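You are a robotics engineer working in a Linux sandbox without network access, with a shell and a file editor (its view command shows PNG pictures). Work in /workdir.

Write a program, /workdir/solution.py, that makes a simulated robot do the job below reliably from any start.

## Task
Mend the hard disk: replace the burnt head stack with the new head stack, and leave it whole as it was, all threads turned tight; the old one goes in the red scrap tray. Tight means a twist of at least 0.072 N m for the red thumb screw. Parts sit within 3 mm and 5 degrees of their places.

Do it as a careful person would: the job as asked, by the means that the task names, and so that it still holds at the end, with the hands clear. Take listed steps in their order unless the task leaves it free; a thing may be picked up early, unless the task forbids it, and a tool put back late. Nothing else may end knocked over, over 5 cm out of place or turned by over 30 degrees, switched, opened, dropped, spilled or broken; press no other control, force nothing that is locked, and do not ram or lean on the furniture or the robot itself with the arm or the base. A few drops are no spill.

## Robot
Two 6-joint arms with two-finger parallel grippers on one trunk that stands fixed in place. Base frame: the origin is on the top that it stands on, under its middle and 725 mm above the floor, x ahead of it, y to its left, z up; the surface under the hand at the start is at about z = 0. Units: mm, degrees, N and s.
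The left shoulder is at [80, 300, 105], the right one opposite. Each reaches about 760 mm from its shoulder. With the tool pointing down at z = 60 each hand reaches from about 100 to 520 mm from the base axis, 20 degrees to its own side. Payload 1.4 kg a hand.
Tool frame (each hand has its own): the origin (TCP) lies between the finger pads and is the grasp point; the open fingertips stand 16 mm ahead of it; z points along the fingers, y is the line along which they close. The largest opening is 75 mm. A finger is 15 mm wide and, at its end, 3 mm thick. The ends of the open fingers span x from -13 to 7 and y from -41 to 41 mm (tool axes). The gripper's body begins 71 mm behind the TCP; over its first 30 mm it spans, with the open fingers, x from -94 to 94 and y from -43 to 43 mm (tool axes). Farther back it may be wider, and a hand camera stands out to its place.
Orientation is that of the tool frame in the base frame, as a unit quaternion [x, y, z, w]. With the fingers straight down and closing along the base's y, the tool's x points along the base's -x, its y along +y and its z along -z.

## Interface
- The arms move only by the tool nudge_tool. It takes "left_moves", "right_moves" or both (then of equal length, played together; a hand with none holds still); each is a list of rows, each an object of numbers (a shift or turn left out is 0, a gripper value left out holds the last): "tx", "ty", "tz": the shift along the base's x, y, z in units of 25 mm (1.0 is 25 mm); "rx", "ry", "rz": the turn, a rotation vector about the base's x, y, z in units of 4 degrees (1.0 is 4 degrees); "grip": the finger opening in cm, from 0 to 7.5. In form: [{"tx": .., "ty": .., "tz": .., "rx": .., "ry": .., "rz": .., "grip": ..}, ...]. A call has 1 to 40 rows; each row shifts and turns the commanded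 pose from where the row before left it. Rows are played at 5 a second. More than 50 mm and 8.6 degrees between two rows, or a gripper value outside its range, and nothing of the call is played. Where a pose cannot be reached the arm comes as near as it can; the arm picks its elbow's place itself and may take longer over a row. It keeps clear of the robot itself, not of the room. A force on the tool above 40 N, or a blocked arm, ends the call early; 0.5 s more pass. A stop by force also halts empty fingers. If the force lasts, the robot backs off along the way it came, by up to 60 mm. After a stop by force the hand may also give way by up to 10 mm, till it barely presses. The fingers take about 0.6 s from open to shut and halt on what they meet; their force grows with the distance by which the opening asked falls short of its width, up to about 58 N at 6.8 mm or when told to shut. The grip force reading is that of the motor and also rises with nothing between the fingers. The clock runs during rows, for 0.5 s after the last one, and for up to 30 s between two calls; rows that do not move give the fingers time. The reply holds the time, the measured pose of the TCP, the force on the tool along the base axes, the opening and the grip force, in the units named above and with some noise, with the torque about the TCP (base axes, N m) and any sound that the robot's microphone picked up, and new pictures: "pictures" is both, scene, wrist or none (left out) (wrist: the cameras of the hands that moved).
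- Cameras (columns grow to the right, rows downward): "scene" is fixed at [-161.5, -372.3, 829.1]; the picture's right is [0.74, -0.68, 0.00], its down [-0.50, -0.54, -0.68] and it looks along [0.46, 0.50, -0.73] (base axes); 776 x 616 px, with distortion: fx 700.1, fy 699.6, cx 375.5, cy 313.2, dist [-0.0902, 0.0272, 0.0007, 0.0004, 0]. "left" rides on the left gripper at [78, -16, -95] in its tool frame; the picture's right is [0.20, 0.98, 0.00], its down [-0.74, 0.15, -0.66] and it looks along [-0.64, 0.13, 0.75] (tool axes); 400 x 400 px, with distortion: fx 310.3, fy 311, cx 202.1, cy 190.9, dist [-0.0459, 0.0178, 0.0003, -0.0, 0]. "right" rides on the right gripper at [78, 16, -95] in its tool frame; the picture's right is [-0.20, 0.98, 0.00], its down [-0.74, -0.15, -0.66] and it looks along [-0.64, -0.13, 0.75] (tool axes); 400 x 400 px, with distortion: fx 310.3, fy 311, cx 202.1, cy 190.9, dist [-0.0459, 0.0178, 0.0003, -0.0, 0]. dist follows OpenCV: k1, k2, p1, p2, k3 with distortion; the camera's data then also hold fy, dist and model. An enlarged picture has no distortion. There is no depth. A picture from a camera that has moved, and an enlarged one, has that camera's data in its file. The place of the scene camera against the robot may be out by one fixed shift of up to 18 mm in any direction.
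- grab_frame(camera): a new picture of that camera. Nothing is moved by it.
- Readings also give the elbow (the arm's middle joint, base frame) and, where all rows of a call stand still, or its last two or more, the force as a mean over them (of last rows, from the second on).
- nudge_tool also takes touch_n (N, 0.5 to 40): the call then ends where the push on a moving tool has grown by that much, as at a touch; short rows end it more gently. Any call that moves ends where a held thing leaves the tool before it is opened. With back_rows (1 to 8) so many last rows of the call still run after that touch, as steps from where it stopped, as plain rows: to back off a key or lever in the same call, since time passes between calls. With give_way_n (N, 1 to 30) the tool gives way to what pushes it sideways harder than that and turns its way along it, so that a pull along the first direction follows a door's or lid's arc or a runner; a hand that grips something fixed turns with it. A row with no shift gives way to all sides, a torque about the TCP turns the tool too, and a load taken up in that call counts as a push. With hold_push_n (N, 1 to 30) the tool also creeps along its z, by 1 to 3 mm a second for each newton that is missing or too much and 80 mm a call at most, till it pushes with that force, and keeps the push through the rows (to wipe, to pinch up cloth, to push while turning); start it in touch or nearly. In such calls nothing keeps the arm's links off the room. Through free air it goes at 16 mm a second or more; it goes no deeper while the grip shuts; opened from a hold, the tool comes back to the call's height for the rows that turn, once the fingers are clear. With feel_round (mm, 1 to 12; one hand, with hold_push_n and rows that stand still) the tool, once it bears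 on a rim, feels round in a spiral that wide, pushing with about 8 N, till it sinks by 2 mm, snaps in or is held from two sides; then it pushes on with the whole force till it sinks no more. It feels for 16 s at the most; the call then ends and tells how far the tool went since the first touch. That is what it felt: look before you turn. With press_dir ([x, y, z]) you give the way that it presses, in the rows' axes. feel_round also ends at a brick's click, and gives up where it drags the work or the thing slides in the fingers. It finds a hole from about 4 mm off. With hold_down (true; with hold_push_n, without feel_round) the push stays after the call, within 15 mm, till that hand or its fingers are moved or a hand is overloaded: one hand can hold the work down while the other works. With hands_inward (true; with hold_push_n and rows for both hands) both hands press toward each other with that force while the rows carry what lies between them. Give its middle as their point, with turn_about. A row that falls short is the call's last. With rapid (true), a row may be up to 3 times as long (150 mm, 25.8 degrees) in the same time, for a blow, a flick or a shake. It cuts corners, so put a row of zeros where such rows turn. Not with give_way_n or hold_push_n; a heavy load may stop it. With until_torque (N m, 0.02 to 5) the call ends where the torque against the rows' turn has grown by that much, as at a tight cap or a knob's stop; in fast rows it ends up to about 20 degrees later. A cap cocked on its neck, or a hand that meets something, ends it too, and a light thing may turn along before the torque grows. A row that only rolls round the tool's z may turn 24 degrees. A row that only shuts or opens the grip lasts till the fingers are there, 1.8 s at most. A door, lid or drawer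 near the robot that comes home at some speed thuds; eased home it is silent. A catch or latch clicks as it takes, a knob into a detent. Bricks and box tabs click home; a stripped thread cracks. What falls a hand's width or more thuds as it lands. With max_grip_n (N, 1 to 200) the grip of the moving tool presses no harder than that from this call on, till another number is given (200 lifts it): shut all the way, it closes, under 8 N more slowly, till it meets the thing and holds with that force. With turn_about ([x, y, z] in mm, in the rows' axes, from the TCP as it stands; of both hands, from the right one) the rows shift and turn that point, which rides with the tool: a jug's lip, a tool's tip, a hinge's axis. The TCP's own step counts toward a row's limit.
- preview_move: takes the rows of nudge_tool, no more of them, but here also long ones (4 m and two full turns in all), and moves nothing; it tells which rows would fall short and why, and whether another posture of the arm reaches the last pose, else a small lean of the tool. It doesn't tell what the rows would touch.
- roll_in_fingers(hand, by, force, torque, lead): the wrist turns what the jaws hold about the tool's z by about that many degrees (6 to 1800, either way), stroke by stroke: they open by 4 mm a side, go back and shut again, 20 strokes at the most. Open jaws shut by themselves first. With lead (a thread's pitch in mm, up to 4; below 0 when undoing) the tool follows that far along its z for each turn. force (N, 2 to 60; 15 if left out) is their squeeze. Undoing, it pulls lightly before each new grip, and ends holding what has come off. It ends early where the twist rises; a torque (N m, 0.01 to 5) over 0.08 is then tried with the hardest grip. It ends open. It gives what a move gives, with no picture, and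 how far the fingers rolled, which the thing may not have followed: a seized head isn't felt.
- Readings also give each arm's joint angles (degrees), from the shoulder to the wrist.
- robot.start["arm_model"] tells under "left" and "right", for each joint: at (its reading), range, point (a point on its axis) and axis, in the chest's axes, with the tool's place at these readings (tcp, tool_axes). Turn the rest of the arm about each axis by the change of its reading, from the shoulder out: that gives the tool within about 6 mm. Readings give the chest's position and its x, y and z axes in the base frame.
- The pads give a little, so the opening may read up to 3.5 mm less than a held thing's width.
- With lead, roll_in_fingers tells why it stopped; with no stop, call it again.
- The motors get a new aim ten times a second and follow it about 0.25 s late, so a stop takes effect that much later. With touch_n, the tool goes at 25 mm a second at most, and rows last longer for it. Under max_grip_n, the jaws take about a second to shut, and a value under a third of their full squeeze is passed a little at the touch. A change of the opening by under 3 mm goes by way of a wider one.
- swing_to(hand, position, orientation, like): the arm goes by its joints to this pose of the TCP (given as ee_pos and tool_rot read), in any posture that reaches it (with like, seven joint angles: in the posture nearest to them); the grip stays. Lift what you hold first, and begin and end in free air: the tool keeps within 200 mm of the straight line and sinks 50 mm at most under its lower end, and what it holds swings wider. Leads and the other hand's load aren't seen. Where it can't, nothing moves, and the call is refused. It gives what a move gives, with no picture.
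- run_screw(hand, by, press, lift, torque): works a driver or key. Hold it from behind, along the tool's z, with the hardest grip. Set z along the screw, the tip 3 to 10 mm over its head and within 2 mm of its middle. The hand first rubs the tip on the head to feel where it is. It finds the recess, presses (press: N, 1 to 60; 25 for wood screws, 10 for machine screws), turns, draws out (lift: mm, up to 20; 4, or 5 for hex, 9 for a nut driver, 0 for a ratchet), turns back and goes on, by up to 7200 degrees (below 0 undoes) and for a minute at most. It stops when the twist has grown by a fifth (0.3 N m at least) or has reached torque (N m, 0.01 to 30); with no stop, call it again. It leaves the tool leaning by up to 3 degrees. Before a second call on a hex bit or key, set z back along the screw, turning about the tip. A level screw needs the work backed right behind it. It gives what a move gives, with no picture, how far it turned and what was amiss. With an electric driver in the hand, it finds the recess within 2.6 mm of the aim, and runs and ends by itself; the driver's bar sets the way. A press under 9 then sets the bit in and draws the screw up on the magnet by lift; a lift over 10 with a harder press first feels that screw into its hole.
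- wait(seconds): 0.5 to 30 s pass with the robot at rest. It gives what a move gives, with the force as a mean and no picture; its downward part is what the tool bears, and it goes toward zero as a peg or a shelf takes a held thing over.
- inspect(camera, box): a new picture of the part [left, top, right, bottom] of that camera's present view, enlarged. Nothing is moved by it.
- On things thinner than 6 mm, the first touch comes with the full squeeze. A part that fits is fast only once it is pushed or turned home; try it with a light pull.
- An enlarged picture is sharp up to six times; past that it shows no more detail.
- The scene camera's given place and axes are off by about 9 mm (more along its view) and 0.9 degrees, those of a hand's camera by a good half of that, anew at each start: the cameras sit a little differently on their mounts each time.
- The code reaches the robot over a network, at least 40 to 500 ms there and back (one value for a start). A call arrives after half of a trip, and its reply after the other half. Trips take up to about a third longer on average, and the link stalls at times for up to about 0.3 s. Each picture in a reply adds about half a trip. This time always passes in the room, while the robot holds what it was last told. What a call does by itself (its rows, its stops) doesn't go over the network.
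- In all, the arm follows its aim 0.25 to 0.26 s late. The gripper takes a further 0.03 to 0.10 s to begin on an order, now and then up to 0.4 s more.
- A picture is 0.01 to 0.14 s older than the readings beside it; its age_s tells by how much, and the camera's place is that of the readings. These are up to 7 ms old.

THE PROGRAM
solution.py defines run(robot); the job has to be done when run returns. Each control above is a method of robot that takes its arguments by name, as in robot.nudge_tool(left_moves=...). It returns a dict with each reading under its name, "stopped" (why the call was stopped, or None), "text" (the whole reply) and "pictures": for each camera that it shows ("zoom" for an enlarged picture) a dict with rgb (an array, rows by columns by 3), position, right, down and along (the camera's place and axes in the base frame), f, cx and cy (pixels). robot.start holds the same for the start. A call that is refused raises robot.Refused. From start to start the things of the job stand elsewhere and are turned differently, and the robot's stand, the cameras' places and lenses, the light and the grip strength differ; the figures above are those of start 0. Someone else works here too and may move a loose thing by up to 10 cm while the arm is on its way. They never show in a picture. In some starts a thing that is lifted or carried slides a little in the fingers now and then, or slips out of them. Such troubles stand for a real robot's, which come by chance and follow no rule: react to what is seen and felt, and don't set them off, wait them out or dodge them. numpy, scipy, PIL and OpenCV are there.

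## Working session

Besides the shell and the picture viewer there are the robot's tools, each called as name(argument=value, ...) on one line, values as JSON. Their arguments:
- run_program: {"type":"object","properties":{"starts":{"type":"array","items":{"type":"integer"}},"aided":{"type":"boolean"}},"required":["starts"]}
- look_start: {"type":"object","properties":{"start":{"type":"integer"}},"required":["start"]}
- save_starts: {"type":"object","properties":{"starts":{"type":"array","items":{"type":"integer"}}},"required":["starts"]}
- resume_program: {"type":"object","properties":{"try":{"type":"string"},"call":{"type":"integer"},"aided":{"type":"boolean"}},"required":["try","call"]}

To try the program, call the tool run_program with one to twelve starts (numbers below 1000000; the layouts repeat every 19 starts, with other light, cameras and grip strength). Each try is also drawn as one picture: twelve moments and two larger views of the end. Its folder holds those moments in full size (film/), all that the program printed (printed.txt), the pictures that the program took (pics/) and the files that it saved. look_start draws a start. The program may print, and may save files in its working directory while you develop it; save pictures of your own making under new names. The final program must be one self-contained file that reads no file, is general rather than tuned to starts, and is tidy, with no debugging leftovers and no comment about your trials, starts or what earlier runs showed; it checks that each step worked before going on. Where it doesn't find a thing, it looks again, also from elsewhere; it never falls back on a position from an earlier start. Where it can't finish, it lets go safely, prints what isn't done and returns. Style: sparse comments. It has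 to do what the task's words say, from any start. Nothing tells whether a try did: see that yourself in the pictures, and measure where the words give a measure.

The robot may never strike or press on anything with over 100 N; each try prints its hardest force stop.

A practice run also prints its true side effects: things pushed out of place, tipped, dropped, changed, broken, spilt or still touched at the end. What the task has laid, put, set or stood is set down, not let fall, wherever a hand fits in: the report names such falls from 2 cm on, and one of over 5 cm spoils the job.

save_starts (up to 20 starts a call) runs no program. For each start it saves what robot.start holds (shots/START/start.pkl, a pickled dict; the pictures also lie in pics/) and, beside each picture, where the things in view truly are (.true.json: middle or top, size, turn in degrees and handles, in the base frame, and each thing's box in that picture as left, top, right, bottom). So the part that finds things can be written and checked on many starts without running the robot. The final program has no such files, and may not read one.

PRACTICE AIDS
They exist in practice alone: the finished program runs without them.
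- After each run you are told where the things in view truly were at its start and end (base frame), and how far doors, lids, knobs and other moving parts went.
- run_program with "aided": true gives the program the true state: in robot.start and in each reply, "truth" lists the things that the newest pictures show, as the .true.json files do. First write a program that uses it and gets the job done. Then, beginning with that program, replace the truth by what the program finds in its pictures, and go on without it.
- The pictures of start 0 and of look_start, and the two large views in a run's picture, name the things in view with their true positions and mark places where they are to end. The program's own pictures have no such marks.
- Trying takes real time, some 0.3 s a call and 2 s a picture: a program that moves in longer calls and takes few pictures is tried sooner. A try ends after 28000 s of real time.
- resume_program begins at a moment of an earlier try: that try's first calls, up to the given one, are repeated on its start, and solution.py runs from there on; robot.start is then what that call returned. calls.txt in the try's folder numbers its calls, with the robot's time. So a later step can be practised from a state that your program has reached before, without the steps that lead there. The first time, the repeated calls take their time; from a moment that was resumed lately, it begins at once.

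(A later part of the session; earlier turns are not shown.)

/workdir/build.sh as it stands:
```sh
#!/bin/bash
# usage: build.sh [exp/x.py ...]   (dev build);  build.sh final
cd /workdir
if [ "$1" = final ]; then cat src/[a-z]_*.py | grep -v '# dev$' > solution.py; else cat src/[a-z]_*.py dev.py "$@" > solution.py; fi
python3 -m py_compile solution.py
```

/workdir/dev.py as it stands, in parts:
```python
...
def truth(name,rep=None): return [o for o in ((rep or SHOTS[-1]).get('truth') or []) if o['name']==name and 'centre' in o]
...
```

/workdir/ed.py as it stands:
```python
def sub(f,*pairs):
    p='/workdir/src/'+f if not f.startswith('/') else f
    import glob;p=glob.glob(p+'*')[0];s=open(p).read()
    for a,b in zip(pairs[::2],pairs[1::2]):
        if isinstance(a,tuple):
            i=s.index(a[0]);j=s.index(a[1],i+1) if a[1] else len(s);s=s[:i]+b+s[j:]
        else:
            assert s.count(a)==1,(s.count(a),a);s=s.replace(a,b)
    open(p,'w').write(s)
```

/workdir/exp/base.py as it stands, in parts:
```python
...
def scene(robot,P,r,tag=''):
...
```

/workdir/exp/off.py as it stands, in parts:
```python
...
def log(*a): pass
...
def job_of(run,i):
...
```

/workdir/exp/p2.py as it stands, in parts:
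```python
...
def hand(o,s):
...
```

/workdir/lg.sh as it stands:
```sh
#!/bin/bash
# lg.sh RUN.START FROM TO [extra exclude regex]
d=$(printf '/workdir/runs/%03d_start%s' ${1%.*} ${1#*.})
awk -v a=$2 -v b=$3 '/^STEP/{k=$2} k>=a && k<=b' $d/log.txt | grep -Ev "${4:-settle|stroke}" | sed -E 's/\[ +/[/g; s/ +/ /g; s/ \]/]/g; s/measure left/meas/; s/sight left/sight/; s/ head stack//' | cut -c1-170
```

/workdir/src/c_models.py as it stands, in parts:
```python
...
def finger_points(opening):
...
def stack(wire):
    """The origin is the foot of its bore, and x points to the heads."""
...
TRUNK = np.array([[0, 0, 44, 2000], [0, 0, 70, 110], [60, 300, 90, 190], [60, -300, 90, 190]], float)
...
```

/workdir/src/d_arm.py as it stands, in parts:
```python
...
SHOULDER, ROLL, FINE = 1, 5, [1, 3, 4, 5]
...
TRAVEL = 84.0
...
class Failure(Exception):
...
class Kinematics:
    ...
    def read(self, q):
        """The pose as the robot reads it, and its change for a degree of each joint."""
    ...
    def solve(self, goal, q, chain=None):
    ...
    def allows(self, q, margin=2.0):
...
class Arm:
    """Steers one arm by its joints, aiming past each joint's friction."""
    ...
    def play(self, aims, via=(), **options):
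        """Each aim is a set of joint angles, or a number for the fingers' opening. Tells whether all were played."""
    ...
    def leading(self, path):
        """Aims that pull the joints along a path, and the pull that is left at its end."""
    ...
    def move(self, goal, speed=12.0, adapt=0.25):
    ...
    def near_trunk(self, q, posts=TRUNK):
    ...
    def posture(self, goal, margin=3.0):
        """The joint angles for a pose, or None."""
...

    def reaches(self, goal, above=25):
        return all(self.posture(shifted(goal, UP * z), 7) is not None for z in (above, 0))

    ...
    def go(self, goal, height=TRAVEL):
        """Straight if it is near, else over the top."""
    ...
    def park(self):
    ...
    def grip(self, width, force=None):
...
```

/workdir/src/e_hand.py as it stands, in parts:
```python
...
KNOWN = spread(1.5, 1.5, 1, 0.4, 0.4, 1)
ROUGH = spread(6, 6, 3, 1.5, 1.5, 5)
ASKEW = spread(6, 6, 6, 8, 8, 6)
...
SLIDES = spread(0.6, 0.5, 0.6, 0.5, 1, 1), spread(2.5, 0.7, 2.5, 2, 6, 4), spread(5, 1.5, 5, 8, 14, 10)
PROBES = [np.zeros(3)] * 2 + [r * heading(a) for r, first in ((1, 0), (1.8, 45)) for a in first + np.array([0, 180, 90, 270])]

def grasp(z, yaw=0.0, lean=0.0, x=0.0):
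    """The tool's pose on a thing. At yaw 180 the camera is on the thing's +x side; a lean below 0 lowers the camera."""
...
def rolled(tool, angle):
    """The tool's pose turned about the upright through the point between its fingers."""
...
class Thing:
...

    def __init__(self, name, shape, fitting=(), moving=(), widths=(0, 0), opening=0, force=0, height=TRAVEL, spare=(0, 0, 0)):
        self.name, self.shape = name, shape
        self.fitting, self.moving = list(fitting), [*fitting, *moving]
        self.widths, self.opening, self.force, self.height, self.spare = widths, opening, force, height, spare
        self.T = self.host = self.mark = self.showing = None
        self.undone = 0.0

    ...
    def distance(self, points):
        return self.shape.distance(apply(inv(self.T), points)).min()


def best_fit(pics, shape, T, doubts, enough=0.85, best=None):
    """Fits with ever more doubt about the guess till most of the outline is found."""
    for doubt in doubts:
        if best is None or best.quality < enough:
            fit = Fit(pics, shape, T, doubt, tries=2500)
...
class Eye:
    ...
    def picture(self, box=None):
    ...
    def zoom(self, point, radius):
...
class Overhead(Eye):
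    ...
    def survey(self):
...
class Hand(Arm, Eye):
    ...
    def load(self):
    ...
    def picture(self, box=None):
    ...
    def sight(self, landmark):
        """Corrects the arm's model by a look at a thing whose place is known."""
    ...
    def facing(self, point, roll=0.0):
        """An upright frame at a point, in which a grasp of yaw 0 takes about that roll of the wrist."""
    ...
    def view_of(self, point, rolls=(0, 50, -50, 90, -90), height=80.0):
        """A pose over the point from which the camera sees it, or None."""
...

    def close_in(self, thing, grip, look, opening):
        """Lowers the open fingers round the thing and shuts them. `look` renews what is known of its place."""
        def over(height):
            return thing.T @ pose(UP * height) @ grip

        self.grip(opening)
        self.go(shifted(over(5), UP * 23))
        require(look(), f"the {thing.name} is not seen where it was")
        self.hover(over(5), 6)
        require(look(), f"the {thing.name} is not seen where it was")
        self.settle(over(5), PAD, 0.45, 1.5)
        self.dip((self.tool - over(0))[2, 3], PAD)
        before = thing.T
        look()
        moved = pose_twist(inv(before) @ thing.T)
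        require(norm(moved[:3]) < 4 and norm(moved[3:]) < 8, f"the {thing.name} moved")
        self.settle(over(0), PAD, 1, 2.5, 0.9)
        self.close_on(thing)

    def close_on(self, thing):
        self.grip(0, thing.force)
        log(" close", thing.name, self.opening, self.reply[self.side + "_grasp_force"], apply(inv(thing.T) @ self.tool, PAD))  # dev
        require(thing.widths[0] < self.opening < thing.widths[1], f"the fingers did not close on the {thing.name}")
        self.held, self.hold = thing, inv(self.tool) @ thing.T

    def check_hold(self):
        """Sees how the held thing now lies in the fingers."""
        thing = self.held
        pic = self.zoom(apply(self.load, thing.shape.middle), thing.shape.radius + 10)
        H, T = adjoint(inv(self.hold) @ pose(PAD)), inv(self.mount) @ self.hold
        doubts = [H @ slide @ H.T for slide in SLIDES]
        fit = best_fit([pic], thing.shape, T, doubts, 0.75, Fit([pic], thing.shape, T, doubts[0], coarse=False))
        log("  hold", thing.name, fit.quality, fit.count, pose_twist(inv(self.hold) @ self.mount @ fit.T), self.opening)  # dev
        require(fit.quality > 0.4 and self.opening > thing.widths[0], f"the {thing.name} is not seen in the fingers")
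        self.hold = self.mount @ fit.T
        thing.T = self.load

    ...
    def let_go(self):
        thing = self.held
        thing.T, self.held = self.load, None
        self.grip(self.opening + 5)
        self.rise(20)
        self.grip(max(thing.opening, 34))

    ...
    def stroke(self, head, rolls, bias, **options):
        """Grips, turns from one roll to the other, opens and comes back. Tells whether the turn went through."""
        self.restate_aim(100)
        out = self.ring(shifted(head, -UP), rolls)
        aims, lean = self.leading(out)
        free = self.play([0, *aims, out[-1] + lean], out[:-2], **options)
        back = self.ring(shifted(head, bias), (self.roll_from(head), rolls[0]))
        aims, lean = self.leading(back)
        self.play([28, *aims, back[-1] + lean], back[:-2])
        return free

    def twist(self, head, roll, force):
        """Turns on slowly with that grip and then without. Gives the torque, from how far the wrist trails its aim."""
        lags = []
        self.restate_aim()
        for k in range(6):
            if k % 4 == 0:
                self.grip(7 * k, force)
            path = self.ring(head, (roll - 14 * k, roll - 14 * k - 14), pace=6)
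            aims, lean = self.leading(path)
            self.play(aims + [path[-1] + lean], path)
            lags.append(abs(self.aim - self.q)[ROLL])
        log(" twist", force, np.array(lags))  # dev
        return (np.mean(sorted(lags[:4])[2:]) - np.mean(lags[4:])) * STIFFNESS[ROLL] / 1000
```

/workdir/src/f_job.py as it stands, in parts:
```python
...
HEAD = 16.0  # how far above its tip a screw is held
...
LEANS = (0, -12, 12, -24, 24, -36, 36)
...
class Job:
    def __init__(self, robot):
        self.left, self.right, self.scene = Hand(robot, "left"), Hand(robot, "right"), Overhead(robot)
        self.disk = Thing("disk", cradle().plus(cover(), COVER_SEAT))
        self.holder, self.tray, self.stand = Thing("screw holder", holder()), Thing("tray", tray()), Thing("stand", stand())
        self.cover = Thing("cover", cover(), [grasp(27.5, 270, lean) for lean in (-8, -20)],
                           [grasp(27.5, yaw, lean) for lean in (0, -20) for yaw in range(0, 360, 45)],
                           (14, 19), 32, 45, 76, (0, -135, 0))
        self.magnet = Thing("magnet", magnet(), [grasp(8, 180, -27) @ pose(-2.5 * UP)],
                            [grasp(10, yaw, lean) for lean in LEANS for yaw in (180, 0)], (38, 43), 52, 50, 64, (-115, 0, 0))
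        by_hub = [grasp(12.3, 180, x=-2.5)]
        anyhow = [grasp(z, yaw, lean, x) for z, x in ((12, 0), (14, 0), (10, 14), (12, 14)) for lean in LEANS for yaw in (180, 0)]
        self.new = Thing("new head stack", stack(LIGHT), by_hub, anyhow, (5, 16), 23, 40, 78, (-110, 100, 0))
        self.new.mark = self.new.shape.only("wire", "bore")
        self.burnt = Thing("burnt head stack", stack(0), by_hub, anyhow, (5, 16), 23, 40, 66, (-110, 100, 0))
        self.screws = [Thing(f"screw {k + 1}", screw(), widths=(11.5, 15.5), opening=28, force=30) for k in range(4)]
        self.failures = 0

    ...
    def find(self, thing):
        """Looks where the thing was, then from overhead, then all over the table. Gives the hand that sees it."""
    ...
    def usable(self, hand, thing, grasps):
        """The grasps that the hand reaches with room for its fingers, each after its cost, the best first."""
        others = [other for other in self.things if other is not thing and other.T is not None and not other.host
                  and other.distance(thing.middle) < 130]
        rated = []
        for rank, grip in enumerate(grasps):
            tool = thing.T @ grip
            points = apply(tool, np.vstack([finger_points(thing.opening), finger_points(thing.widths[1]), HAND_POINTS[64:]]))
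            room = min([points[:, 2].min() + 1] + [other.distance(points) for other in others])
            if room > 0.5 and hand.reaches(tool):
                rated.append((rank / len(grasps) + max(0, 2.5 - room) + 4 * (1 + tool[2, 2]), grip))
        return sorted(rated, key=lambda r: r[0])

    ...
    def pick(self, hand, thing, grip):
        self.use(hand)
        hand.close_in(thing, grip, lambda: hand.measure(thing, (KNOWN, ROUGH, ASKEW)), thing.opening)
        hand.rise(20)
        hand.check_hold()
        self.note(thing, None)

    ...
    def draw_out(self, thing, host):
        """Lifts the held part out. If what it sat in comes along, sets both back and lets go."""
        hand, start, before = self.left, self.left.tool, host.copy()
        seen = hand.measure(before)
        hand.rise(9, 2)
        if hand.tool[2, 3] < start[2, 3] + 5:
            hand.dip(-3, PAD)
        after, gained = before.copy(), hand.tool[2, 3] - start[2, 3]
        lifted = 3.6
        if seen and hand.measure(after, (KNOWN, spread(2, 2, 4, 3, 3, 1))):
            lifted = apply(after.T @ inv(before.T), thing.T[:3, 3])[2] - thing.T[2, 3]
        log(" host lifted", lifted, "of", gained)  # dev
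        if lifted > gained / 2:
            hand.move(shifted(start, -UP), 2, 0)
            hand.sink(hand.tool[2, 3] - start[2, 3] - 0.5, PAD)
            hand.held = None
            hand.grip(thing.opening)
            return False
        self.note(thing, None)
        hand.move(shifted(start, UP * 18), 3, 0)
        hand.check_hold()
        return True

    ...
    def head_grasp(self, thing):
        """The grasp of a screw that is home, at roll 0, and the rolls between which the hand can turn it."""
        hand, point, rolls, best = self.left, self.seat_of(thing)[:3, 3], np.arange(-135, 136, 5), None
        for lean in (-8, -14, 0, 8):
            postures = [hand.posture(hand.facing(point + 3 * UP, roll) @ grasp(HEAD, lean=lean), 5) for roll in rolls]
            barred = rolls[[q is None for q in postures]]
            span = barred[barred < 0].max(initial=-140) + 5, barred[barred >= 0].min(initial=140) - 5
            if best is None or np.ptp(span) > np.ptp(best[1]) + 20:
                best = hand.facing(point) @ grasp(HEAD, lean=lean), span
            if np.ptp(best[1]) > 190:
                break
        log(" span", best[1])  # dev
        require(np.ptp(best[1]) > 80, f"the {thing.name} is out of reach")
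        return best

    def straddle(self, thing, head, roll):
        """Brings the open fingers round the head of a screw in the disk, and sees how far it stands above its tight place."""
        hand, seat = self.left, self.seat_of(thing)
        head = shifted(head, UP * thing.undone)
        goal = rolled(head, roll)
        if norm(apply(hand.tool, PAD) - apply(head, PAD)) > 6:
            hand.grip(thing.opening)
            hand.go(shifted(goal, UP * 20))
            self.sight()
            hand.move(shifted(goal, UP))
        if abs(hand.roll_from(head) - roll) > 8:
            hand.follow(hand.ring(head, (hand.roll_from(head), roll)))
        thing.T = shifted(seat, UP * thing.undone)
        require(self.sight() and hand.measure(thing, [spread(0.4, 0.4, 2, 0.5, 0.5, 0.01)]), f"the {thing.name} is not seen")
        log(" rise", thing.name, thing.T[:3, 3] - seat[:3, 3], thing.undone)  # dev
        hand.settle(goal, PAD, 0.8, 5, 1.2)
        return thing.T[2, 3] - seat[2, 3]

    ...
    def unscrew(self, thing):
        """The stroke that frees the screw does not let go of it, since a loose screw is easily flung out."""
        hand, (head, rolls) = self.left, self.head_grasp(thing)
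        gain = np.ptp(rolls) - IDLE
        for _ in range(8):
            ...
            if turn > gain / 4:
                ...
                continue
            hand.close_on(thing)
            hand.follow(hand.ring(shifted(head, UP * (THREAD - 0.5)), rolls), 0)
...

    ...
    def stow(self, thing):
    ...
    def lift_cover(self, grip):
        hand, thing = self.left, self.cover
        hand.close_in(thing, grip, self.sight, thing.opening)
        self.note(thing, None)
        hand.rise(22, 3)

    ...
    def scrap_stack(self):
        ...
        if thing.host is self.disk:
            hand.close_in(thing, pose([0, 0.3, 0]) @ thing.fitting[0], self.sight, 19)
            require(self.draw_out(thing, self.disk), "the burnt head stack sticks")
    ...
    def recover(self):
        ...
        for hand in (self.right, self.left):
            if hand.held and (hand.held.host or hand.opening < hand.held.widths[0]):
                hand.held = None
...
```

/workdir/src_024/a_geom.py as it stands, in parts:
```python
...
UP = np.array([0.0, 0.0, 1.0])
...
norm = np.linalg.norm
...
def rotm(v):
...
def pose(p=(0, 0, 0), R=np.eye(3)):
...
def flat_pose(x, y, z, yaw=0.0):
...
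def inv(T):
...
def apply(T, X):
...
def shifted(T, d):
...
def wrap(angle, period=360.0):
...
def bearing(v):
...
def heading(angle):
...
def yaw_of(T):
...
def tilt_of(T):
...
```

```bash
cd /workdir && ./lg.sh 31.210 4 4 | head -12; ./lg.sh 31.203 11 11 | cut -c1-130| head -20; cat > exp/t_x.py <<'E'
exec(open('exp/off.py').read())
j=job_of('31.210',4);h=j.left;t=j.screws[1]
head,rolls=j.head_grasp(t);print(rolls,tilt_of(head),h.kin.low,h.kin.high)
for r in (-115,-90,-60,0,60,115):
    print(r,[h.posture(shifted(rolled(head,r),UP*z)) for z in (0,20)],norm(apply(rolled(head,r), [-44, 0, -240])[:2] - h.foot[:2]))
E
python3 exp/t_x.py; python3 sh.py 3 450 31.203 128p 131p 136p
```

```text
STEP 4 take out screw 2 calls 129 clock None #45
 span (np.int64(-110), np.int64(115)) #45
FAIL take out screw 2 a pose is out of reach #45
 span (np.int64(-110), np.int64(115)) #45
FAIL take out screw 2 a pose is out of reach #45
 span (np.int64(-110), np.int64(115)) #45
FAIL take out screw 2 a pose is out of reach #45
 span (np.int64(-110), np.int64(115)) #45
FAIL take out screw 2 a pose is out of reach #45
 span (np.int64(-110), np.int64(115)) #45
FAIL take out screw 2 a pose is out of reach #45
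END clock 308.8 cpu 21.59 #45
STEP 11 fit the magnet calls 444 clock None #127
 meas magnet 0.98 103 [0.12 -1.31 -0.03 -0.64 -0.38 0.02] #128
 meas magnet 0.02 11 [2.38 -1.08 -1.21 -0.02 0.01 -0.03] #129
FAIL fit the magnet the magnet is not seen where it was #129
 meas magnet 0.02 9 [4.91 -23.7 3.59 -0.15 0.07 -6.19] #130
 spot magnet [(0.78, [186.0, 37.0]), (0.75, [190.0, 29.0]), (0.73, [199.0, 26.0]), (0.7, [79.0, -39.0]), (0.7, [187.0, -2.0])] #13
 meas magnet 0.33 38 [5.11 -1.32 -5.94 23.92 -35.64 22.16] #132
 meas magnet 0.4 44 [-2.27 -0.33 -9.33 11.14 -2.92 -9.77] #133
 meas magnet 0.53 54 [-17.71 5.09 -5.57 -1.12 2.23 0.35] #134
 meas magnet 1.0 104 [0.47 -0.7 0.43 -0.06 0.18 1.82] #135
ways 0 [] #135
FAIL fit the magnet no hand can move the magnet to a free spot #136
 spot magnet [(0.82, [180.0, 33.0]), (0.82, [78.0, -40.0]), (0.8, [210.0, -41.0]), (0.8, [181.0, 26.0]), (0.77, [274.0, -48.0])] #
 measure scene magnet 0.6 62 [1.23 -3.07 6.61 12.28 -13.11 2.83] #143
 measure scene magnet 0.97 101 [0.65 -0.51 0.54 -0.7 0.78 1.22] #144
 spot magnet [(0.57, [246.0, 325.0]), (0.56, [311.0, 272.0]), (0.53, [238.0, 328.0]), (0.52, [282.0, 214.0]), (0.51, [226.0, 324.0
 meas magnet 0.29 34 [3.01 -2.13 -3.36 0.45 0.2 -7.98] #146
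 meas magnet 0.21 29 [2.83 2.22 -2.9 -0.75 0.59 11.91] #147
 meas magnet 0.32 36 [-8.17 7.14 -3.05 0.38 -0.8 6.5] #148
 meas magnet 0.44 35 [-2.62 -12.25 4.77 -0.13 -1.49 0.49] #149
(np.int64(-110), np.int64(115)) 172.00000000000003 [-148.  -88.    2.  -88.    2. -118.] [173. 118. 175.  88. 178. 118.]
-115 [array([  48.72,   45.61,   56.72,   80.63,   80.27, -114.46]), None] 462.56696617217716
-90 [array([ 48.89,  46.75,  54.66,  78.02,  79.5 , -89.03]), array([ 48.87,  47.37,  48.99,  83.07,  79.5 , -89.06])] 466.29114357143436
-60 [array([ 48.54,  48.11,  52.25,  74.95,  80.57, -59.1 ]), array([ 48.51,  48.92,  46.23,  80.17,  80.57, -59.13])] 470.6591666370673
0 [array([46.57, 49.43, 50.01, 71.75, 87.29, -1.24]), array([46.55, 50.44, 43.62, 77.14, 87.29, -1.27])] 474.98702267097923
60 [array([44.63, 47.78, 52.93, 74.11, 94.3 , 56.49]), array([44.6 , 48.53, 47.02, 79.27, 94.3 , 56.47])] 470.6591666370673
115 [array([ 44.48,  45.28,  57.37,  79.76,  95.18, 111.72]), array([ 44.46,  45.72,  52.05,  84.65,  95.18, 111.69])] 462.56696617217716
```

```bash
cd /workdir && cat > exp/t_x.py <<'E'
exec(open('exp/off.py').read())
for run,names,rng in (('31.203','boss',(120,136)),('31.205','hub',(0,60)),('29.9018','boss',(120,195))):
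    D=load(run)
    for f in D['fits']:
        if names in f['names'] and 'rim' not in f['names'] and rng[0]<=f['n']<rng[1] and f['quality']>0.8:
            s=D['shots'][f['n']];W=s['cam']@f['T'];print(run,f['n'],s['side'],W[:3,3],round(yaw_of(W)),round(tilt_of(W)))
E
python3 exp/t_x.py
```

```text
31.203 128 left [137.85  -1.12  -0.1 ] 70 1
31.203 135 left [ 79.36 -38.34   0.43] 87 0
31.205 14 scene [ 307.93 -128.42   -0.47] -126 1
31.205 19 left [ 319.46 -133.47   -0.69] -126 1
31.205 24 left [ 336.12 -196.32   -0.3 ] -136 1
31.205 29 right [ 339.08 -198.92    0.85] -136 0
31.205 30 right [ 338.99 -199.29    0.86] -136 0
31.205 31 right [ 339.   -198.96    0.51] -136 0
31.205 32 right [ 340.01 -198.34   19.16] -136 0
31.205 33 right [134.73  90.04  24.68] 160 0
31.205 34 right [133.92  89.57  -0.12] 160 0
31.205 35 left [135.68  90.13   0.66] 160 0
29.9018 128 left [134.24  46.48   0.6 ] 70 1
29.9018 191 left [113.16   2.17   3.29] 68 57
29.9018 193 left [113.37   1.88   3.37] 68 57
29.9018 194 left [113.34   1.97   3.18] 68 57
```

View /workdir/v/a.jpg

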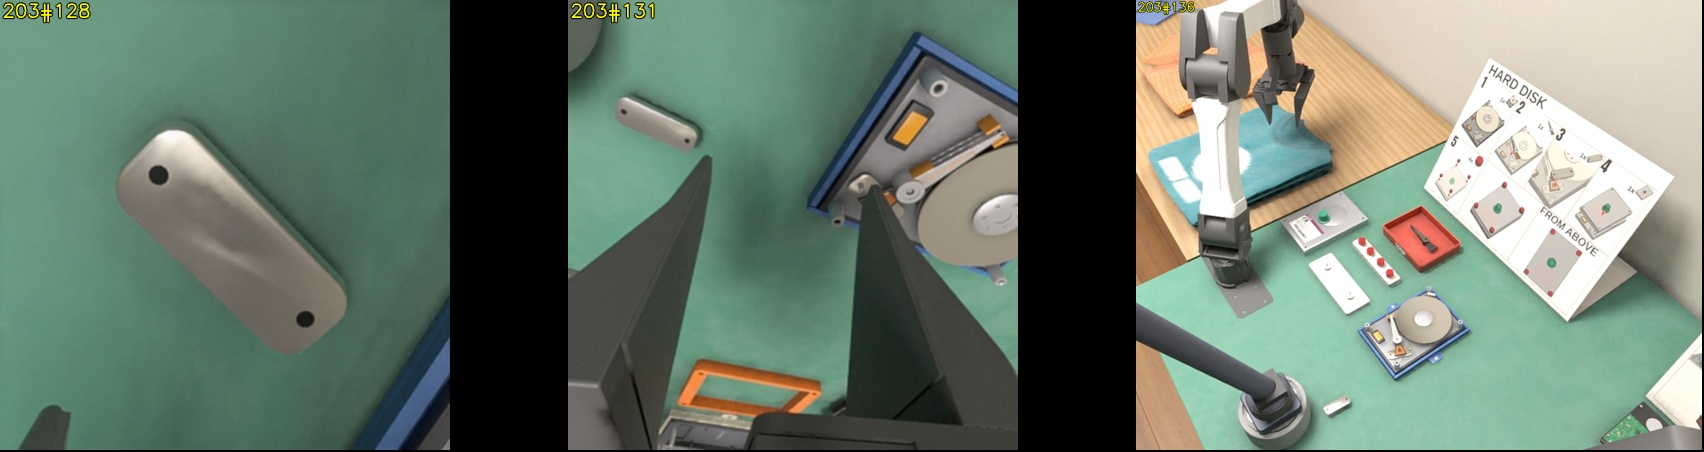

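```bash
cd /workdir && cp -r src src_031 && python3 - <<'E'
from ed import sub
sub('e_',
'widths=(0, 0), opening=0, force=0','gap=0, force=0',
'self.widths, self.opening, self.force, self.height, self.spare = widths, opening, force, height, spare','self.gap, self.force, self.height, self.spare = gap, force, height, spare',
'''        return self.shape.distance(apply(inv(self.T), points)).min()
''','''        return self.shape.distance(apply(inv(self.T), points)).min()

    def width(self, grip):
        """How wide it is between the fingertips of a grasp."""
        points = np.stack(np.meshgrid((-5, 0, 5), np.arange(-25, 25, 0.4), (6, 10, 14)), -1).reshape(-1, 3)
        return 2 * abs(points[self.shape.distance(apply(grip, points)) < 0.3, 1]).max()
''',
'def close_in(self, thing, grip, look, opening):','def close_in(self, thing, grip, look, gap=None):',
'        self.grip(opening)\n','        self.grip(thing.width(grip) + (gap or thing.gap))\n',
'''self.close_on(thing)

    def close_on(self, thing):''','''self.close_on(thing, thing.width(grip))

    def close_on(self, thing, width):''',
'thing.widths[0] < self.opening < thing.widths[1]','-4 < self.opening - width < 1.5',
'log(" close", thing.name,','log(" close", thing.name, width,',
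'self.opening > thing.widths[0]','self.opening > EMPTY',
'self.grip(max(thing.opening, 34))','self.grip(max(self.opening + 6, 34))',
'self.play([28, *aims','self.play([ROUND_HEAD, *aims',
'''            if k % 4 == 0:
                self.grip(7 * k, force)
''','''            if k in (0, 4):
                self.grip(ROUND_HEAD if k else 0, force)
''',
'PROBES =','EMPTY, ROUND_HEAD = 4, 28  # openings: of fingers that hold nothing, and of fingers clear of a screw\'s head\nPROBES =')
sub('f_',
'''
                           (14, 19), 32, 45, 76,''','''
                           14, 45, 76,''',
'[grasp(10, yaw, lean) for lean in LEANS for yaw in (180, 0)], (38, 43), 52,','[grasp(10, yaw + end, lean) for yaw in (0, 90) for lean in LEANS for end in (180, 0)], 10,',
'(5, 16), 23, 40, 78','8, 40, 78','(5, 16), 23, 40, 66','8, 40, 66','widths=(11.5, 15.5), opening=28,','gap=13,',
'''            tool = thing.T @ grip
            points = apply(tool, np.vstack([finger_points(thing.opening), finger_points(thing.widths[1]),''','''            tool, width = thing.T @ grip, thing.width(grip)
            points = apply(tool, np.vstack([finger_points(width + thing.gap), finger_points(width),''',
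'(KNOWN, ROUGH, ASKEW)), thing.opening)','(KNOWN, ROUGH, ASKEW)))',
'''            hand.grip(thing.opening)
            return False''','''            hand.grip(hand.opening + thing.gap + 1)
            return False''',
'''            hand.grip(thing.opening)
            hand.go(shifted(goal, UP * 20))
            self.sight()
            hand.move(shifted(goal, UP))''','''            entry = goal if hand.posture(shifted(goal, UP * 20), 5) is not None else head
            hand.grip(ROUND_HEAD)
            hand.go(shifted(entry, UP * 20))
            self.sight()
            hand.move(shifted(entry, UP))''',
'hand.close_on(thing)','hand.close_on(thing, thing.width(grasp(HEAD)))',
'''THREAD
            hand.grip(thing.opening)''','''THREAD
            hand.grip(ROUND_HEAD)''',
'''self.sight, thing.opening)
        self.note''','''self.sight)
        self.note''',
'''self.sight, thing.opening)
        for''','''self.sight)
        for''',
'self.sight, 19)','self.sight, 3.8)',
('            postures = [hand.posture(','            span ='),
'''            barred = np.array([roll for roll in rolls if not hand.reaches(hand.facing(point, roll) @ grasp(HEAD, lean=lean), 22, 5)])
''')
sub('d_','''above=25):
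        return all(self.posture(shifted(goal, UP * z), 7)''','''above=25, margin=7):
        return all(self.posture(shifted(goal, UP * z), margin)''')
sub('f_','''            entry = goal if hand.posture(shifted(goal, UP * 20), 5) is not None else head
''','','shifted(entry, UP * 20)','shifted(goal, UP * 20)','shifted(entry, UP)','shifted(goal, UP)','hand.opening < hand.held.widths[0]','hand.opening < EMPTY')
E
grep -n "thing.opening\|widths" src/*.py; cat > exp/t_x.py <<'E'
exec(open('exp/off.py').read())
j=job_of('31.210',4)
for t in (j.cover,j.magnet,j.new):print(sorted({round(t.width(g),1) for g in t.moving}),[t.width(g) for g in t.fitting])
print(j.screws[0].width(grasp(HEAD)))
seen=set()
for d in sorted(glob.glob('runs/03[1]*')+glob.glob('runs/02[89]*'))[::-1]:
    run='%d.%s'%(int(d[5:8]),d.split('start')[1]);n=int(run.split('.')[1])%19
    j=job_of(run,4);key=tuple((j.disk.T[:2,3]/[50,50]-[.2,0]).round())
    print(run,n,key,[(round(180-tilt_of(h)),int(np.ptp(r))) for h,r in map(j.head_grasp,j.screws)] if key not in seen or n==1 else '',end='\n' if key not in seen or n==1 else '\r');seen.add(key)
E
python3 exp/t_x.py | tr '\r' '\n' | sed 's/np.float64//g' | grep '\['; ls runs | grep -E '^0(28|29|31)' | sed 's/.*start//' | awk '{printf "%d:%d ", $1%19,$1}'
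```

```text
[(18.0)] [(18.000000000000114), (18.000000000000114)]
[(15.6), (41.2)] [(41.20000000000003)]
[(8.4), (9.2), (14.0), (14.8)] [(14.000000000000128)]
31.211 2 ((5.0), (-0.0)) [(8, 230), (8, 225), (8, 225), (8, 225)]
31.210 1 ((6.0), (-0.0)) [(8, 225), (8, 170), (8, 225), (8, 225)]
31.208 18 ((5.0), (2.0)) [(8, 230), (8, 225), (8, 230), (8, 225)]
31.206 16 ((6.0), (1.0)) [(8, 225), (8, 225), (8, 225), (8, 225)]
31.202 12 ((5.0), (1.0)) [(8, 230), (8, 230), (8, 230), (8, 230)]
28.27 8 ((6.0), (2.0)) [(8, 230), (8, 230), (8, 230), (8, 230)]
28.115 1 ((6.0), (-0.0)) [(8, 230), (8, 170), (8, 230), (8, 230)]
28.101 6 ((4.0), (0.0)) [(8, 230), (8, 225), (8, 225), (8, 225)]
6:101 11:106 14:109 1:115 3:117 13:13 2:21 7:26 8:27 17:36 10:10004 0:1007 4:2018 5:3045 9:4056 15:5012 16:6058 18:7067 12:8011 12:9018 10:200 11:201 12:202 13:203 14:204 15:205 16:206 17:207 18:208 0:209 1:210 2:211 
```

```bash
cd /workdir && python3 - <<'E'
from ed import sub
sub('e_','np.meshgrid((-5, 0, 5), np.arange(-25, 25, 0.4)','np.meshgrid(np.linspace(-5, 5, 5), np.arange(-25, 25, 0.25)')
sub('f_','self.sight, 3.8)','self.sight, 3.5)')
E
cat > exp/t_mc.py <<'E'
exec(open('exp/off.py').read())
rng=np.random.default_rng(0)
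name=sys.argv[1];step={'magnet':11,'new':10,'cover':12,'new1':1}[name];name=name.rstrip('1')
for run in ['28.101','28.27','28.115','31.202','31.203','31.204','31.206','31.207','31.209','31.211','31.201','29.2018']:
    j=job_of(run,step);t=getattr(j,name);T0=t.T;n=0;bad=[];direct=0;nv=0
    if step==1: T0=flat_pose(*T0[:2,3],0,yaw_of(T0))
    while n<40:
        t.T=flat_pose(*(T0[:3,3]+rng.uniform(40,100)*heading(rng.uniform(0,360)))[:2],0,yaw_of(T0)+rng.uniform(-25,25))
        if len(sys.argv)>2: t.T=t.T@pose([0,0,3.3],rotm([0,rng.choice([-57,57]),0]))
        P=apply(t.T,t.shape.rows[:,:3])
        if min(o.distance(P) for o in j.things if o is not t and o.T is not None and not o.host)<5: continue
        if norm(P[:,:2],axis=1).min()<60 or norm(P[:,:2]-[60,300],axis=1).min()<65: continue
        n+=1
        nv+=all(h.view_of(t.middle) is None for h in (j.left,j.right))
        f=j.usable(j.left,t,t.fitting)
        if f and f[0][0]<1.2: direct+=1;continue
        if not any(j.usable(h,t,t.moving) for h in (j.left,j.right)): bad.append((*t.T[:2,3].round().astype(int).tolist(),round(yaw_of(t.T))))
    print(run,T0[:2,3].round(),'direct',direct,'noview',nv,'bad',len(bad),bad[:5],flush=True)
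E
(python3 exp/t_mc.py magnet; python3 exp/t_mc.py cover) > /tmp/a & (python3 exp/t_mc.py new;python3 exp/t_mc.py new1) > /tmp/b; wait; cat /tmp/a /tmp/b
```

```text
28.101 [88.  2.] direct 19 noview 5 bad 4 [(49, 66, 3), (64, -44, -6), (50, 74, -7), (37, 81, -4)]
28.27 [196. 105.] direct 38 noview 0 bad 0 []
28.115 [182.  -0.] direct 35 noview 0 bad 0 []
31.202 [135.  60.] direct 27 noview 4 bad 4 [(81, 35, 76), (69, 39, 58), (57, 62, 52), (64, 53, 87)]
31.203 [137.  -1.] direct 31 noview 2 bad 1 [(65, 53, 89)]
31.204 [133.  89.] direct 17 noview 1 bad 2 [(71, 40, 44), (59, 65, 62)]
31.206 [195.  45.] direct 37 noview 0 bad 0 []
31.207 [135.   1.] direct 28 noview 1 bad 1 [(76, 9, 45)]
31.209 [135.   0.] direct 27 noview 3 bad 3 [(79, 34, 48), (79, 16, 59), (84, 23, 51)]
31.211 [135. -16.] direct 20 noview 11 bad 9 [(83, -9, 58), (85, -23, 55), (90, -11, 66), (68, -64, 52), (68, -69, 60)]
31.201 [194.  46.] direct 37 noview 0 bad 0 []
29.2018 [180.  60.] direct 35 noview 0 bad 0 []
28.101 [ 210. -135.] direct 31 noview 0 bad 0 []
28.101 [105. 103.] direct 3 noview 1 bad 19 [(95, 181, 72), (54, 131, 71), (43, 156, 76), (65, 168, 89), (57, 59, 119)]
28.27 [197. 211.] direct 21 noview 8 bad 9 [(158, 237, 45), (174, 290, 83), (118, 243, 74), (158, 283, 53), (144, 272, 61)]
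28.115 [196. 118.] direct 35 noview 0 bad 0 []
31.202 [137. 149.] direct 7 noview 4 bad 13 [(70, 199, 44), (106, 210, 56), (97, 231, 27), (90, 209, 56), (79, 227, 41)]
31.203 [138. 103.] direct 30 noview 2 bad 2 [(72, 34, 147), (61, 71, 139)]
31.204 [ 222. -103.] direct 27 noview 0 bad 0 []
31.206 [137.  22.] direct 31 noview 3 bad 4 [(91, 28, 140), (82, 59, 134), (56, 70, 143), (84, -10, 112)]
31.207 [120.  74.] direct 7 noview 0 bad 15 [(47, 97, 92), (30, 81, 112), (78, 44, 114), (50, 88, 107), (32, 88, 107)]
31.209 [136.  89.] direct 27 noview 2 bad 4 [(66, 55, 152), (56, 67, 171), (74, 60, 163), (69, 60, 155)]
31.211 [167.  86.] direct 29 noview 0 bad 1 [(83, 32, 65)]
31.201 [198. 134.] direct 28 noview 7 bad 1 [(144, 218, 70)]
29.2018 [195. 164.] direct 28 noview 0 bad 1 [(127, 227, 81)]
28.101 [300. -87.] direct 4 noview 0 bad 0 []
28.27 [316. 313.] direct 37 noview 0 bad 0 []
28.115 [301. 101.] direct 0 noview 0 bad 0 []
31.202 [343. -60.] direct 3 noview 0 bad 0 []
31.203 [ 360. -133.] direct 3 noview 0 bad 0 []
31.204 [ 223. -102.] direct 26 noview 0 bad 0 []
31.206 [137.  28.] direct 30 noview 7 bad 6 [(80, 12, 120), (49, 71, 145), (81, 28, 129), (89, 31, 137), (70, 24, 135)]
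31.207 [130. 194.] direct 8 noview 11 bad 23 [(113, 239, 24), (76, 225, 31), (88, 224, 49), (75, 220, 42), (52, 196, 29)]
31.209 [104.  49.] direct 3 noview 3 bad 8 [(72, 136, -97), (88, 5, -129), (85, -5, -120), (90, -30, -95), (91, 132, -109)]
31.211 [98. 70.] direct 27 noview 7 bad 3 [(72, 32, 153), (85, 27, 134), (80, 33, 145)]
31.201 [399. 239.] direct 38 noview 0 bad 0 []
29.2018 [112.  97.] direct 21 noview 1 bad 1 [(16, 78, 2)]Traceback (most recent call last):
  File "/workdir/exp/t_mc.py", line 5, in <module>
    j=job_of(run,step);t=getattr(j,name);T0=t.T;n=0;bad=[];direct=0;nv=0
  File "<string>", line 15, in job_of
FileNotFoundError: [Errno 2] No such file or directory: '/workdir/runs/028_start27/ck12.pkl'
```

```bash
cd /workdir && cat > exp/t_x.py <<'E'
exec(open('exp/off.py').read())
from collections import Counter
def why(h,goal):
    turn = np.sign(h.kin.axes[[0, ROLL], 2]);out = bearing(goal[:3, 3] - h.foot);roll = wrap(bearing(-goal[:3, 0]) - out)
    if abs(roll)>140:return 'roll'
    if norm(apply(goal, [-44, 0, -240])[:2] - h.foot[:2]) > 540:return 'far'
    q = h.kin.solve(goal, np.array([turn[0] * out, 20, 95, 65, 90, turn[1] * roll]))
    if q is None:return 'ik'
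    if not h.kin.allows(q,7):return 'j%d'%np.argmin(np.minimum(q-h.kin.low,h.kin.high-q))
    for i in range(4):
        if h.near_trunk(q,TRUNK[i:i+1]):return 'post%d'%i
    return 'ok'
for run,name,cases in (('31.202','new',[(70, 199, 44), (106, 210, 56), (97, 231, 27)]),('31.207','new',[(47, 97, 92),(78, 44, 114),(113, 239, 24),(52,196,29)]),('28.27','new',[(158, 237, 45), (174, 290, 83)]),('31.206','new',[(91, 28, 140), (82, 59, 134)]),('31.202','magnet',[(81, 35, 76), (57, 62, 52),(90,-11,66)])):
    j=job_of(run,10);t=getattr(j,name)
    for c in cases:
        t.T=flat_pose(c[0],c[1],0,c[2])
        print(c,[dict(Counter(why(h,t.T@g) for g in t.moving)) for h in (j.left,j.right)])
E
python3 exp/t_x.py; python3 sh.py 1 700 31.203 136p
```

```text
(70, 199, 44) [{'post2': 43, 'j5': 12, 'post1': 2}, {'j5': 19, 'ik': 4, 'post0': 10, 'far': 22, 'post2': 2}]
(106, 210, 56) [{'post2': 43, 'j5': 10, 'post0': 4}, {'roll': 29, 'far': 16, 'post2': 8, 'post0': 2, 'ik': 2}]
(97, 231, 27) [{'post2': 45, 'j5': 12}, {'j5': 15, 'far': 26, 'ik': 8, 'post0': 6, 'post2': 2}]
(47, 97, 92) [{'post0': 20, 'roll': 28, 'post2': 6, 'j3': 3}, {'roll': 29, 'post0': 16, 'j3': 4, 'ik': 2, 'far': 6}]
(78, 44, 114) [{'post1': 25, 'roll': 28, 'j3': 4}, {'roll': 29, 'post0': 8, 'post1': 12, 'j3': 8}]
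(113, 239, 24) [{'post2': 45, 'j5': 12}, {'ik': 9, 'far': 30, 'j5': 4, 'post2': 2, 'post0': 12}]
(52, 196, 29) [{'post2': 45, 'j5': 12}, {'j5': 5, 'ik': 8, 'j3': 4, 'post0': 22, 'far': 16, 'post2': 2}]
(158, 237, 45) [{'post2': 47, 'j5': 10}, {'roll': 29, 'far': 18, 'ik': 2, 'post2': 8}]
(174, 290, 83) [{'post2': 47, 'j5': 10}, {'roll': 29, 'far': 22, 'ik': 2, 'post2': 4}]
(91, 28, 140) [{'post1': 13, 'j5': 26, 'post0': 14, 'j3': 4}, {'j5': 21, 'post0': 22, 'post1': 10, 'j3': 4}]
(82, 59, 134) [{'post1': 29, 'roll': 16, 'j3': 2, 'j5': 10}, {'j5': 29, 'post0': 10, 'post1': 10, 'j3': 8}]
(81, 35, 76) [{'post0': 18, 'roll': 7, 'j3': 1, 'j5': 2, 'post1': 1}, {'roll': 8, 'post1': 4, 'post0': 14, 'j3': 2, 'j5': 1}]
(57, 62, 52) [{'post0': 13, 'roll': 7, 'post1': 3, 'j3': 1, 'j5': 5}, {'roll': 8, 'post0': 10, 'j3': 4, 'j5': 6, 'post1': 1}]
(90, -11, 66) [{'post1': 5, 'roll': 7, 'post0': 9, 'j3': 3, 'j5': 4, 'ok': 1}, {'roll': 8, 'post1': 5, 'j3': 2, 'post0': 8, 'j5': 2, 'ok': 4}]
```

```bash
cd /workdir && cat > exp/drop.py <<'E'
DROP=dict(names={},rng=None)
_travel=Arm.travel;_follow=Arm.follow
def travel(self,goal,height=TRAVEL):
    t=self.held
    if not t or not DROP['names'].get(t.name): return _travel(self,goal,height)
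    if not DROP['names'][t.name].pop(0): return _travel(self,goal,height)
    if DROP['rng'] is None: DROP['rng']=np.random.default_rng(int(abs(self.kin.q0.sum())*1000))
    def follow(path,adapt=0.25):
        del self.follow
        k=int(DROP['rng'].uniform(.3,.9)*len(path))+1;aims,lean=self.leading(path[:k])
        self.play([*aims[:30],self.opening+14,0],path[:k-2]);log('DROP',t.name,self.load[:3,3])
        raise Failure('dropped')
    self.follow=follow;_travel(self,goal,height)
Arm.travel=travel
E
cat > exp/r_drop1.py <<'E'
DROP['names']={f'screw {k}':[1] for k in (1,2,3,4)}
def main(job):
    job.survey();job.find(job.holder);h=job.left;known=[]
    for t in job.screws:
        job.unscrew(t)
        try: job.stow(t)
        except Failure: h.held=None;h.grip(40)
    job.park();job.scene.survey();job.scene.picture()
    for o in truth('red thumb screw'):
        p=np.array(o['centre']);log('TRUE',p,o.get('size'))
        job.scene.zoom(p,30);v=h.view_of(p)
        if v is not None: h.travel(v);h.picture();h.zoom(p,30)
        log('seen')
E
./build.sh exp/drop.py exp/r_drop1.py
```

```text
(no output)
```

run_program(starts=[210,200,204,206], aided=true)

```text
start 210: the program ran to its end; ended at 634 s after 245 calls; force stops 0; side effects: none; picture: runs/032_start210/film.png
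truly, at the start (base frame, mm): new head stack middle [314.0, 104.0, 7.0], turned -176.0 degrees; hard disk cover middle [310.0, 0.0, 32.0], turned -90.0 degrees; red thumb screw middle [244.0, 44.0, 34.0], turned -90.0 degrees; red thumb screw middle [376.0, 43.0, 34.0], turned -90.0 degrees; red thumb screw middle [244.0, -43.0, 34.0], turned -90.0 degrees; red thumb screw middle [376.0, -44.0, 34.0], turned -90.0 degrees; red scrap tray top [445.0, 160.0, 4.0], turned -90.0 degrees; slim laptop drive middle [465.0, -350.0, 23.0], turned -90.0 degrees; orange sealing frame middle [302.0, -355.0, 7.0], turned -88.0 degrees; screw holder middle [340.0, 165.0, 6.0], turned -90.0 degrees; red scrap tray middle [445.0, 160.0, 12.0], turned -90.0 degrees; yellow shock pad middle [460.0, -445.0, 3.0], turned -96.0 degrees; head stack stand middle [258.0, 165.0, 12.0], turned -90.0 degrees; bridge board middle [440.0, -520.0, 8.0], turned -85.0 degrees; hard disk leaflet middle [629.0, 80.0, 133.0], turned -90.0 degrees; hard disk body middle [310.0, 0.0, 17.0], turned -90.0 degrees
truly, at the end (base frame, mm): new head stack middle [313.0, 105.0, 7.0], turned -176.0 degrees; hard disk cover middle [310.0, 0.0, 32.0], turned -90.0 degrees; red thumb screw middle [240.0, 110.0, 16.0], turned 177.0 degrees; red thumb screw middle [385.0, 95.0, 8.0], turned 37.0 degrees; red thumb screw middle [299.0, 88.0, 8.0], turned -89.0 degrees; red thumb screw middle [383.0, 177.0, 11.0], turned -135.0 degrees; red scrap tray top [445.0, 160.0, 4.0], turned -90.0 degrees; screw holder middle [340.0, 165.0, 6.0], turned -90.0 degrees; red scrap tray middle [445.0, 160.0, 12.0], turned -90.0 degrees; rugged case shell middle [310.0, -520.0, 23.0], turned -90.0 degrees; head stack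 stand middle [258.0, 165.0, 12.0], turned -90.0 degrees; bridge board middle [440.0, -520.0, 8.0], turned -85.0 degrees; orange sealing frame middle [302.0, -355.0, 7.0], turned -88.0 degrees; yellow shock pad middle [460.0, -445.0, 3.0], turned -96.0 degrees; rugged case lid middle [302.0, -685.0, 6.0], turned -92.0 degrees; hard disk body middle [310.0, 0.0, 17.0], turned -90.0 degrees

start 200: the program ran to its end; ended at 533 s after 222 calls; force stops 0; side effects: none; picture: runs/032_start200/film.png
truly, at the start (base frame, mm): new head stack middle [412.0, -51.0, 7.0], turned -128.0 degrees; hard disk cover middle [260.0, 0.0, 32.0], turned -90.0 degrees; red thumb screw middle [194.0, 44.0, 34.0], turned -90.0 degrees; red thumb screw middle [326.0, 43.0, 34.0], turned -90.0 degrees; red thumb screw middle [194.0, -43.0, 34.0], turned -90.0 degrees; red thumb screw middle [326.0, -44.0, 34.0], turned -90.0 degrees; red scrap tray top [395.0, 160.0, 4.0], turned -90.0 degrees; slim laptop drive middle [415.0, -350.0, 23.0], turned -90.0 degrees; red scrap tray middle [395.0, 160.0, 12.0], turned -90.0 degrees; yellow shock pad middle [410.0, -445.0, 3.0], turned -96.0 degrees; orange sealing frame middle [252.0, -355.0, 7.0], turned -88.0 degrees; screw holder middle [290.0, 165.0, 6.0], turned -90.0 degrees; head stack stand middle [208.0, 165.0, 12.0], turned -90.0 degrees; hard disk leaflet middle [570.0, -62.0, 133.0], turned -89.0 degrees; portable drive leaflet middle [584.0, -520.0, 133.0], turned -90.0 degrees; hard disk body middle [260.0, 0.0, 17.0], turned -90.0 degrees
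truly, at the end (base frame, mm): new head stack middle [412.0, -51.0, 7.0], turned -128.0 degrees; hard disk cover middle [260.0, 0.0, 32.0], turned -90.0 degrees; red thumb screw middle [269.0, 129.0, 11.0], turned -93.0 degrees; red thumb screw middle [160.0, 309.0, 8.0], turned 138.0 degrees; red thumb screw middle [260.0, 295.0, 8.0], turned 145.0 degrees; red thumb screw middle [283.0, 132.0, 20.0], turned -83.0 degrees; red scrap tray top [395.0, 160.0, 4.0], turned -90.0 degrees; screw holder middle [290.0, 165.0, 6.0], turned -90.0 degrees; head stack stand middle [208.0, 165.0, 12.0], turned -90.0 degrees; rugged case shell middle [260.0, -520.0, 23.0], turned -90.0 degrees; bridge board middle [390.0, -520.0, 8.0], turned -85.0 degrees; red scrap tray middle [395.0, 160.0, 12.0], turned -90.0 degrees; hard disk body middle [260.0, 0.0, 17.0], turned -90.0 degrees; yellow shock pad middle [410.0, -445.0, 3.0], turned -96.0 degrees; rugged case lid middle [252.0, -685.0, 6.0], turned -92.0 degrees; orange sealing frame middle [252.0, -355.0, 7.0], turned -88.0 degrees

start 204: the program ran to its end; ended at 564 s after 225 calls; force stops 0; side effects: none; picture: runs/032_start204/film.png
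truly, at the start (base frame, mm): new head stack middle [222.0, -78.0, 7.0], turned -90.0 degrees; hard disk cover middle [260.0, 100.0, 32.0], turned -90.0 degrees; red thumb screw middle [194.0, 144.0, 34.0], turned -90.0 degrees; red thumb screw middle [326.0, 143.0, 34.0], turned -90.0 degrees; red thumb screw middle [194.0, 57.0, 34.0], turned -90.0 degrees; red thumb screw middle [326.0, 56.0, 34.0], turned -90.0 degrees; red scrap tray top [395.0, 260.0, 4.0], turned -90.0 degrees; slim laptop drive middle [415.0, -250.0, 23.0], turned -90.0 degrees; red scrap tray middle [395.0, 260.0, 12.0], turned -90.0 degrees; yellow shock pad middle [410.0, -345.0, 3.0], turned -96.0 degrees; screw holder middle [290.0, 265.0, 6.0], turned -90.0 degrees; bridge board middle [390.0, -420.0, 8.0], turned -85.0 degrees; orange sealing frame middle [252.0, -255.0, 7.0], turned -88.0 degrees; hard disk leaflet middle [569.0, 165.0, 133.0], turned -89.0 degrees; rugged case shell middle [260.0, -420.0, 23.0], turned -90.0 degrees; portable drive leaflet middle [584.0, -420.0, 133.0], turned -90.0 degrees
truly, at the end (base frame, mm): new head stack middle [222.0, -78.0, 7.0], turned -90.0 degrees; hard disk cover middle [260.0, 100.0, 32.0], turned -90.0 degrees; red thumb screw middle [211.0, 172.0, 8.0], turned 178.0 degrees; red thumb screw middle [256.0, 281.0, 11.0], turned 97.0 degrees; red thumb screw middle [299.0, 204.0, 20.0], turned 27.0 degrees; red scrap tray top [395.0, 260.0, 4.0], turned -90.0 degrees; screw holder middle [290.0, 265.0, 6.0], turned -90.0 degrees; head stack stand middle [208.0, 265.0, 12.0], turned -90.0 degrees; red scrap tray middle [395.0, 260.0, 12.0], turned -90.0 degrees; rugged case lid middle [252.0, -585.0, 6.0], turned -92.0 degrees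; hard disk body middle [260.0, 100.0, 17.0], turned -90.0 degrees; rugged case shell middle [260.0, -420.0, 23.0], turned -90.0 degrees; bridge board middle [390.0, -420.0, 8.0], turned -85.0 degrees; yellow shock pad middle [410.0, -345.0, 3.0], turned -96.0 degrees; hard disk leaflet middle [569.0, 165.0, 133.0], turned -89.0 degrees; portable drive leaflet middle [584.0, -420.0, 133.0], turned -90.0 degrees

start 206: the program ran to its end; ended at 618 s after 227 calls; force stops 0; side effects: none; picture: runs/032_start206/film.png
truly, at the start (base frame, mm): new head stack middle [125.0, 29.0, 7.0], turned -30.0 degrees; hard disk cover middle [310.0, 50.0, 32.0], turned -90.0 degrees; red thumb screw middle [244.0, 94.0, 34.0], turned -90.0 degrees; red thumb screw middle [376.0, 93.0, 34.0], turned -90.0 degrees; red thumb screw middle [244.0, 7.0, 34.0], turned -90.0 degrees; red thumb screw middle [376.0, 6.0, 34.0], turned -90.0 degrees; red scrap tray top [445.0, 210.0, 4.0], turned -90.0 degrees; slim laptop drive middle [465.0, -300.0, 23.0], turned -90.0 degrees; red scrap tray middle [445.0, 210.0, 12.0], turned -90.0 degrees; screw holder middle [340.0, 215.0, 6.0], turned -90.0 degrees; orange sealing frame middle [302.0, -305.0, 7.0], turned -88.0 degrees; yellow shock pad middle [460.0, -395.0, 3.0], turned -96.0 degrees; head stack stand middle [258.0, 215.0, 12.0], turned -90.0 degrees; bridge board middle [440.0, -470.0, 8.0], turned -85.0 degrees; rugged case shell middle [310.0, -470.0, 23.0], turned -90.0 degrees; hard disk body middle [310.0, 50.0, 17.0], turned -90.0 degrees
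truly, at the end (base frame, mm): new head stack middle [125.0, 29.0, 7.0], turned -30.0 degrees; hard disk cover middle [310.0, 50.0, 32.0], turned -90.0 degrees; red thumb screw middle [310.0, 195.0, 11.0], turned 89.0 degrees; red thumb screw middle [324.0, 200.0, 19.0], turned -125.0 degrees; red thumb screw middle [300.0, 156.0, 11.0], turned 132.0 degrees; red thumb screw middle [282.0, 210.0, 16.0], turned -122.0 degrees; red scrap tray top [445.0, 210.0, 4.0], turned -90.0 degrees; head stack stand middle [258.0, 215.0, 12.0], turned -90.0 degrees; screw holder middle [340.0, 215.0, 6.0], turned -90.0 degrees; rugged case shell middle [310.0, -470.0, 23.0], turned -90.0 degrees; rugged case lid middle [302.0, -635.0, 6.0], turned -92.0 degrees; hard disk body middle [310.0, 50.0, 17.0], turned -90.0 degrees; red scrap tray middle [445.0, 210.0, 12.0], turned -90.0 degrees; bridge board middle [440.0, -470.0, 8.0], turned -85.0 degrees; yellow shock pad middle [460.0, -395.0, 3.0], turned -96.0 degrees; orange sealing frame middle [302.0, -305.0, 7.0], turned -88.0 degrees
```

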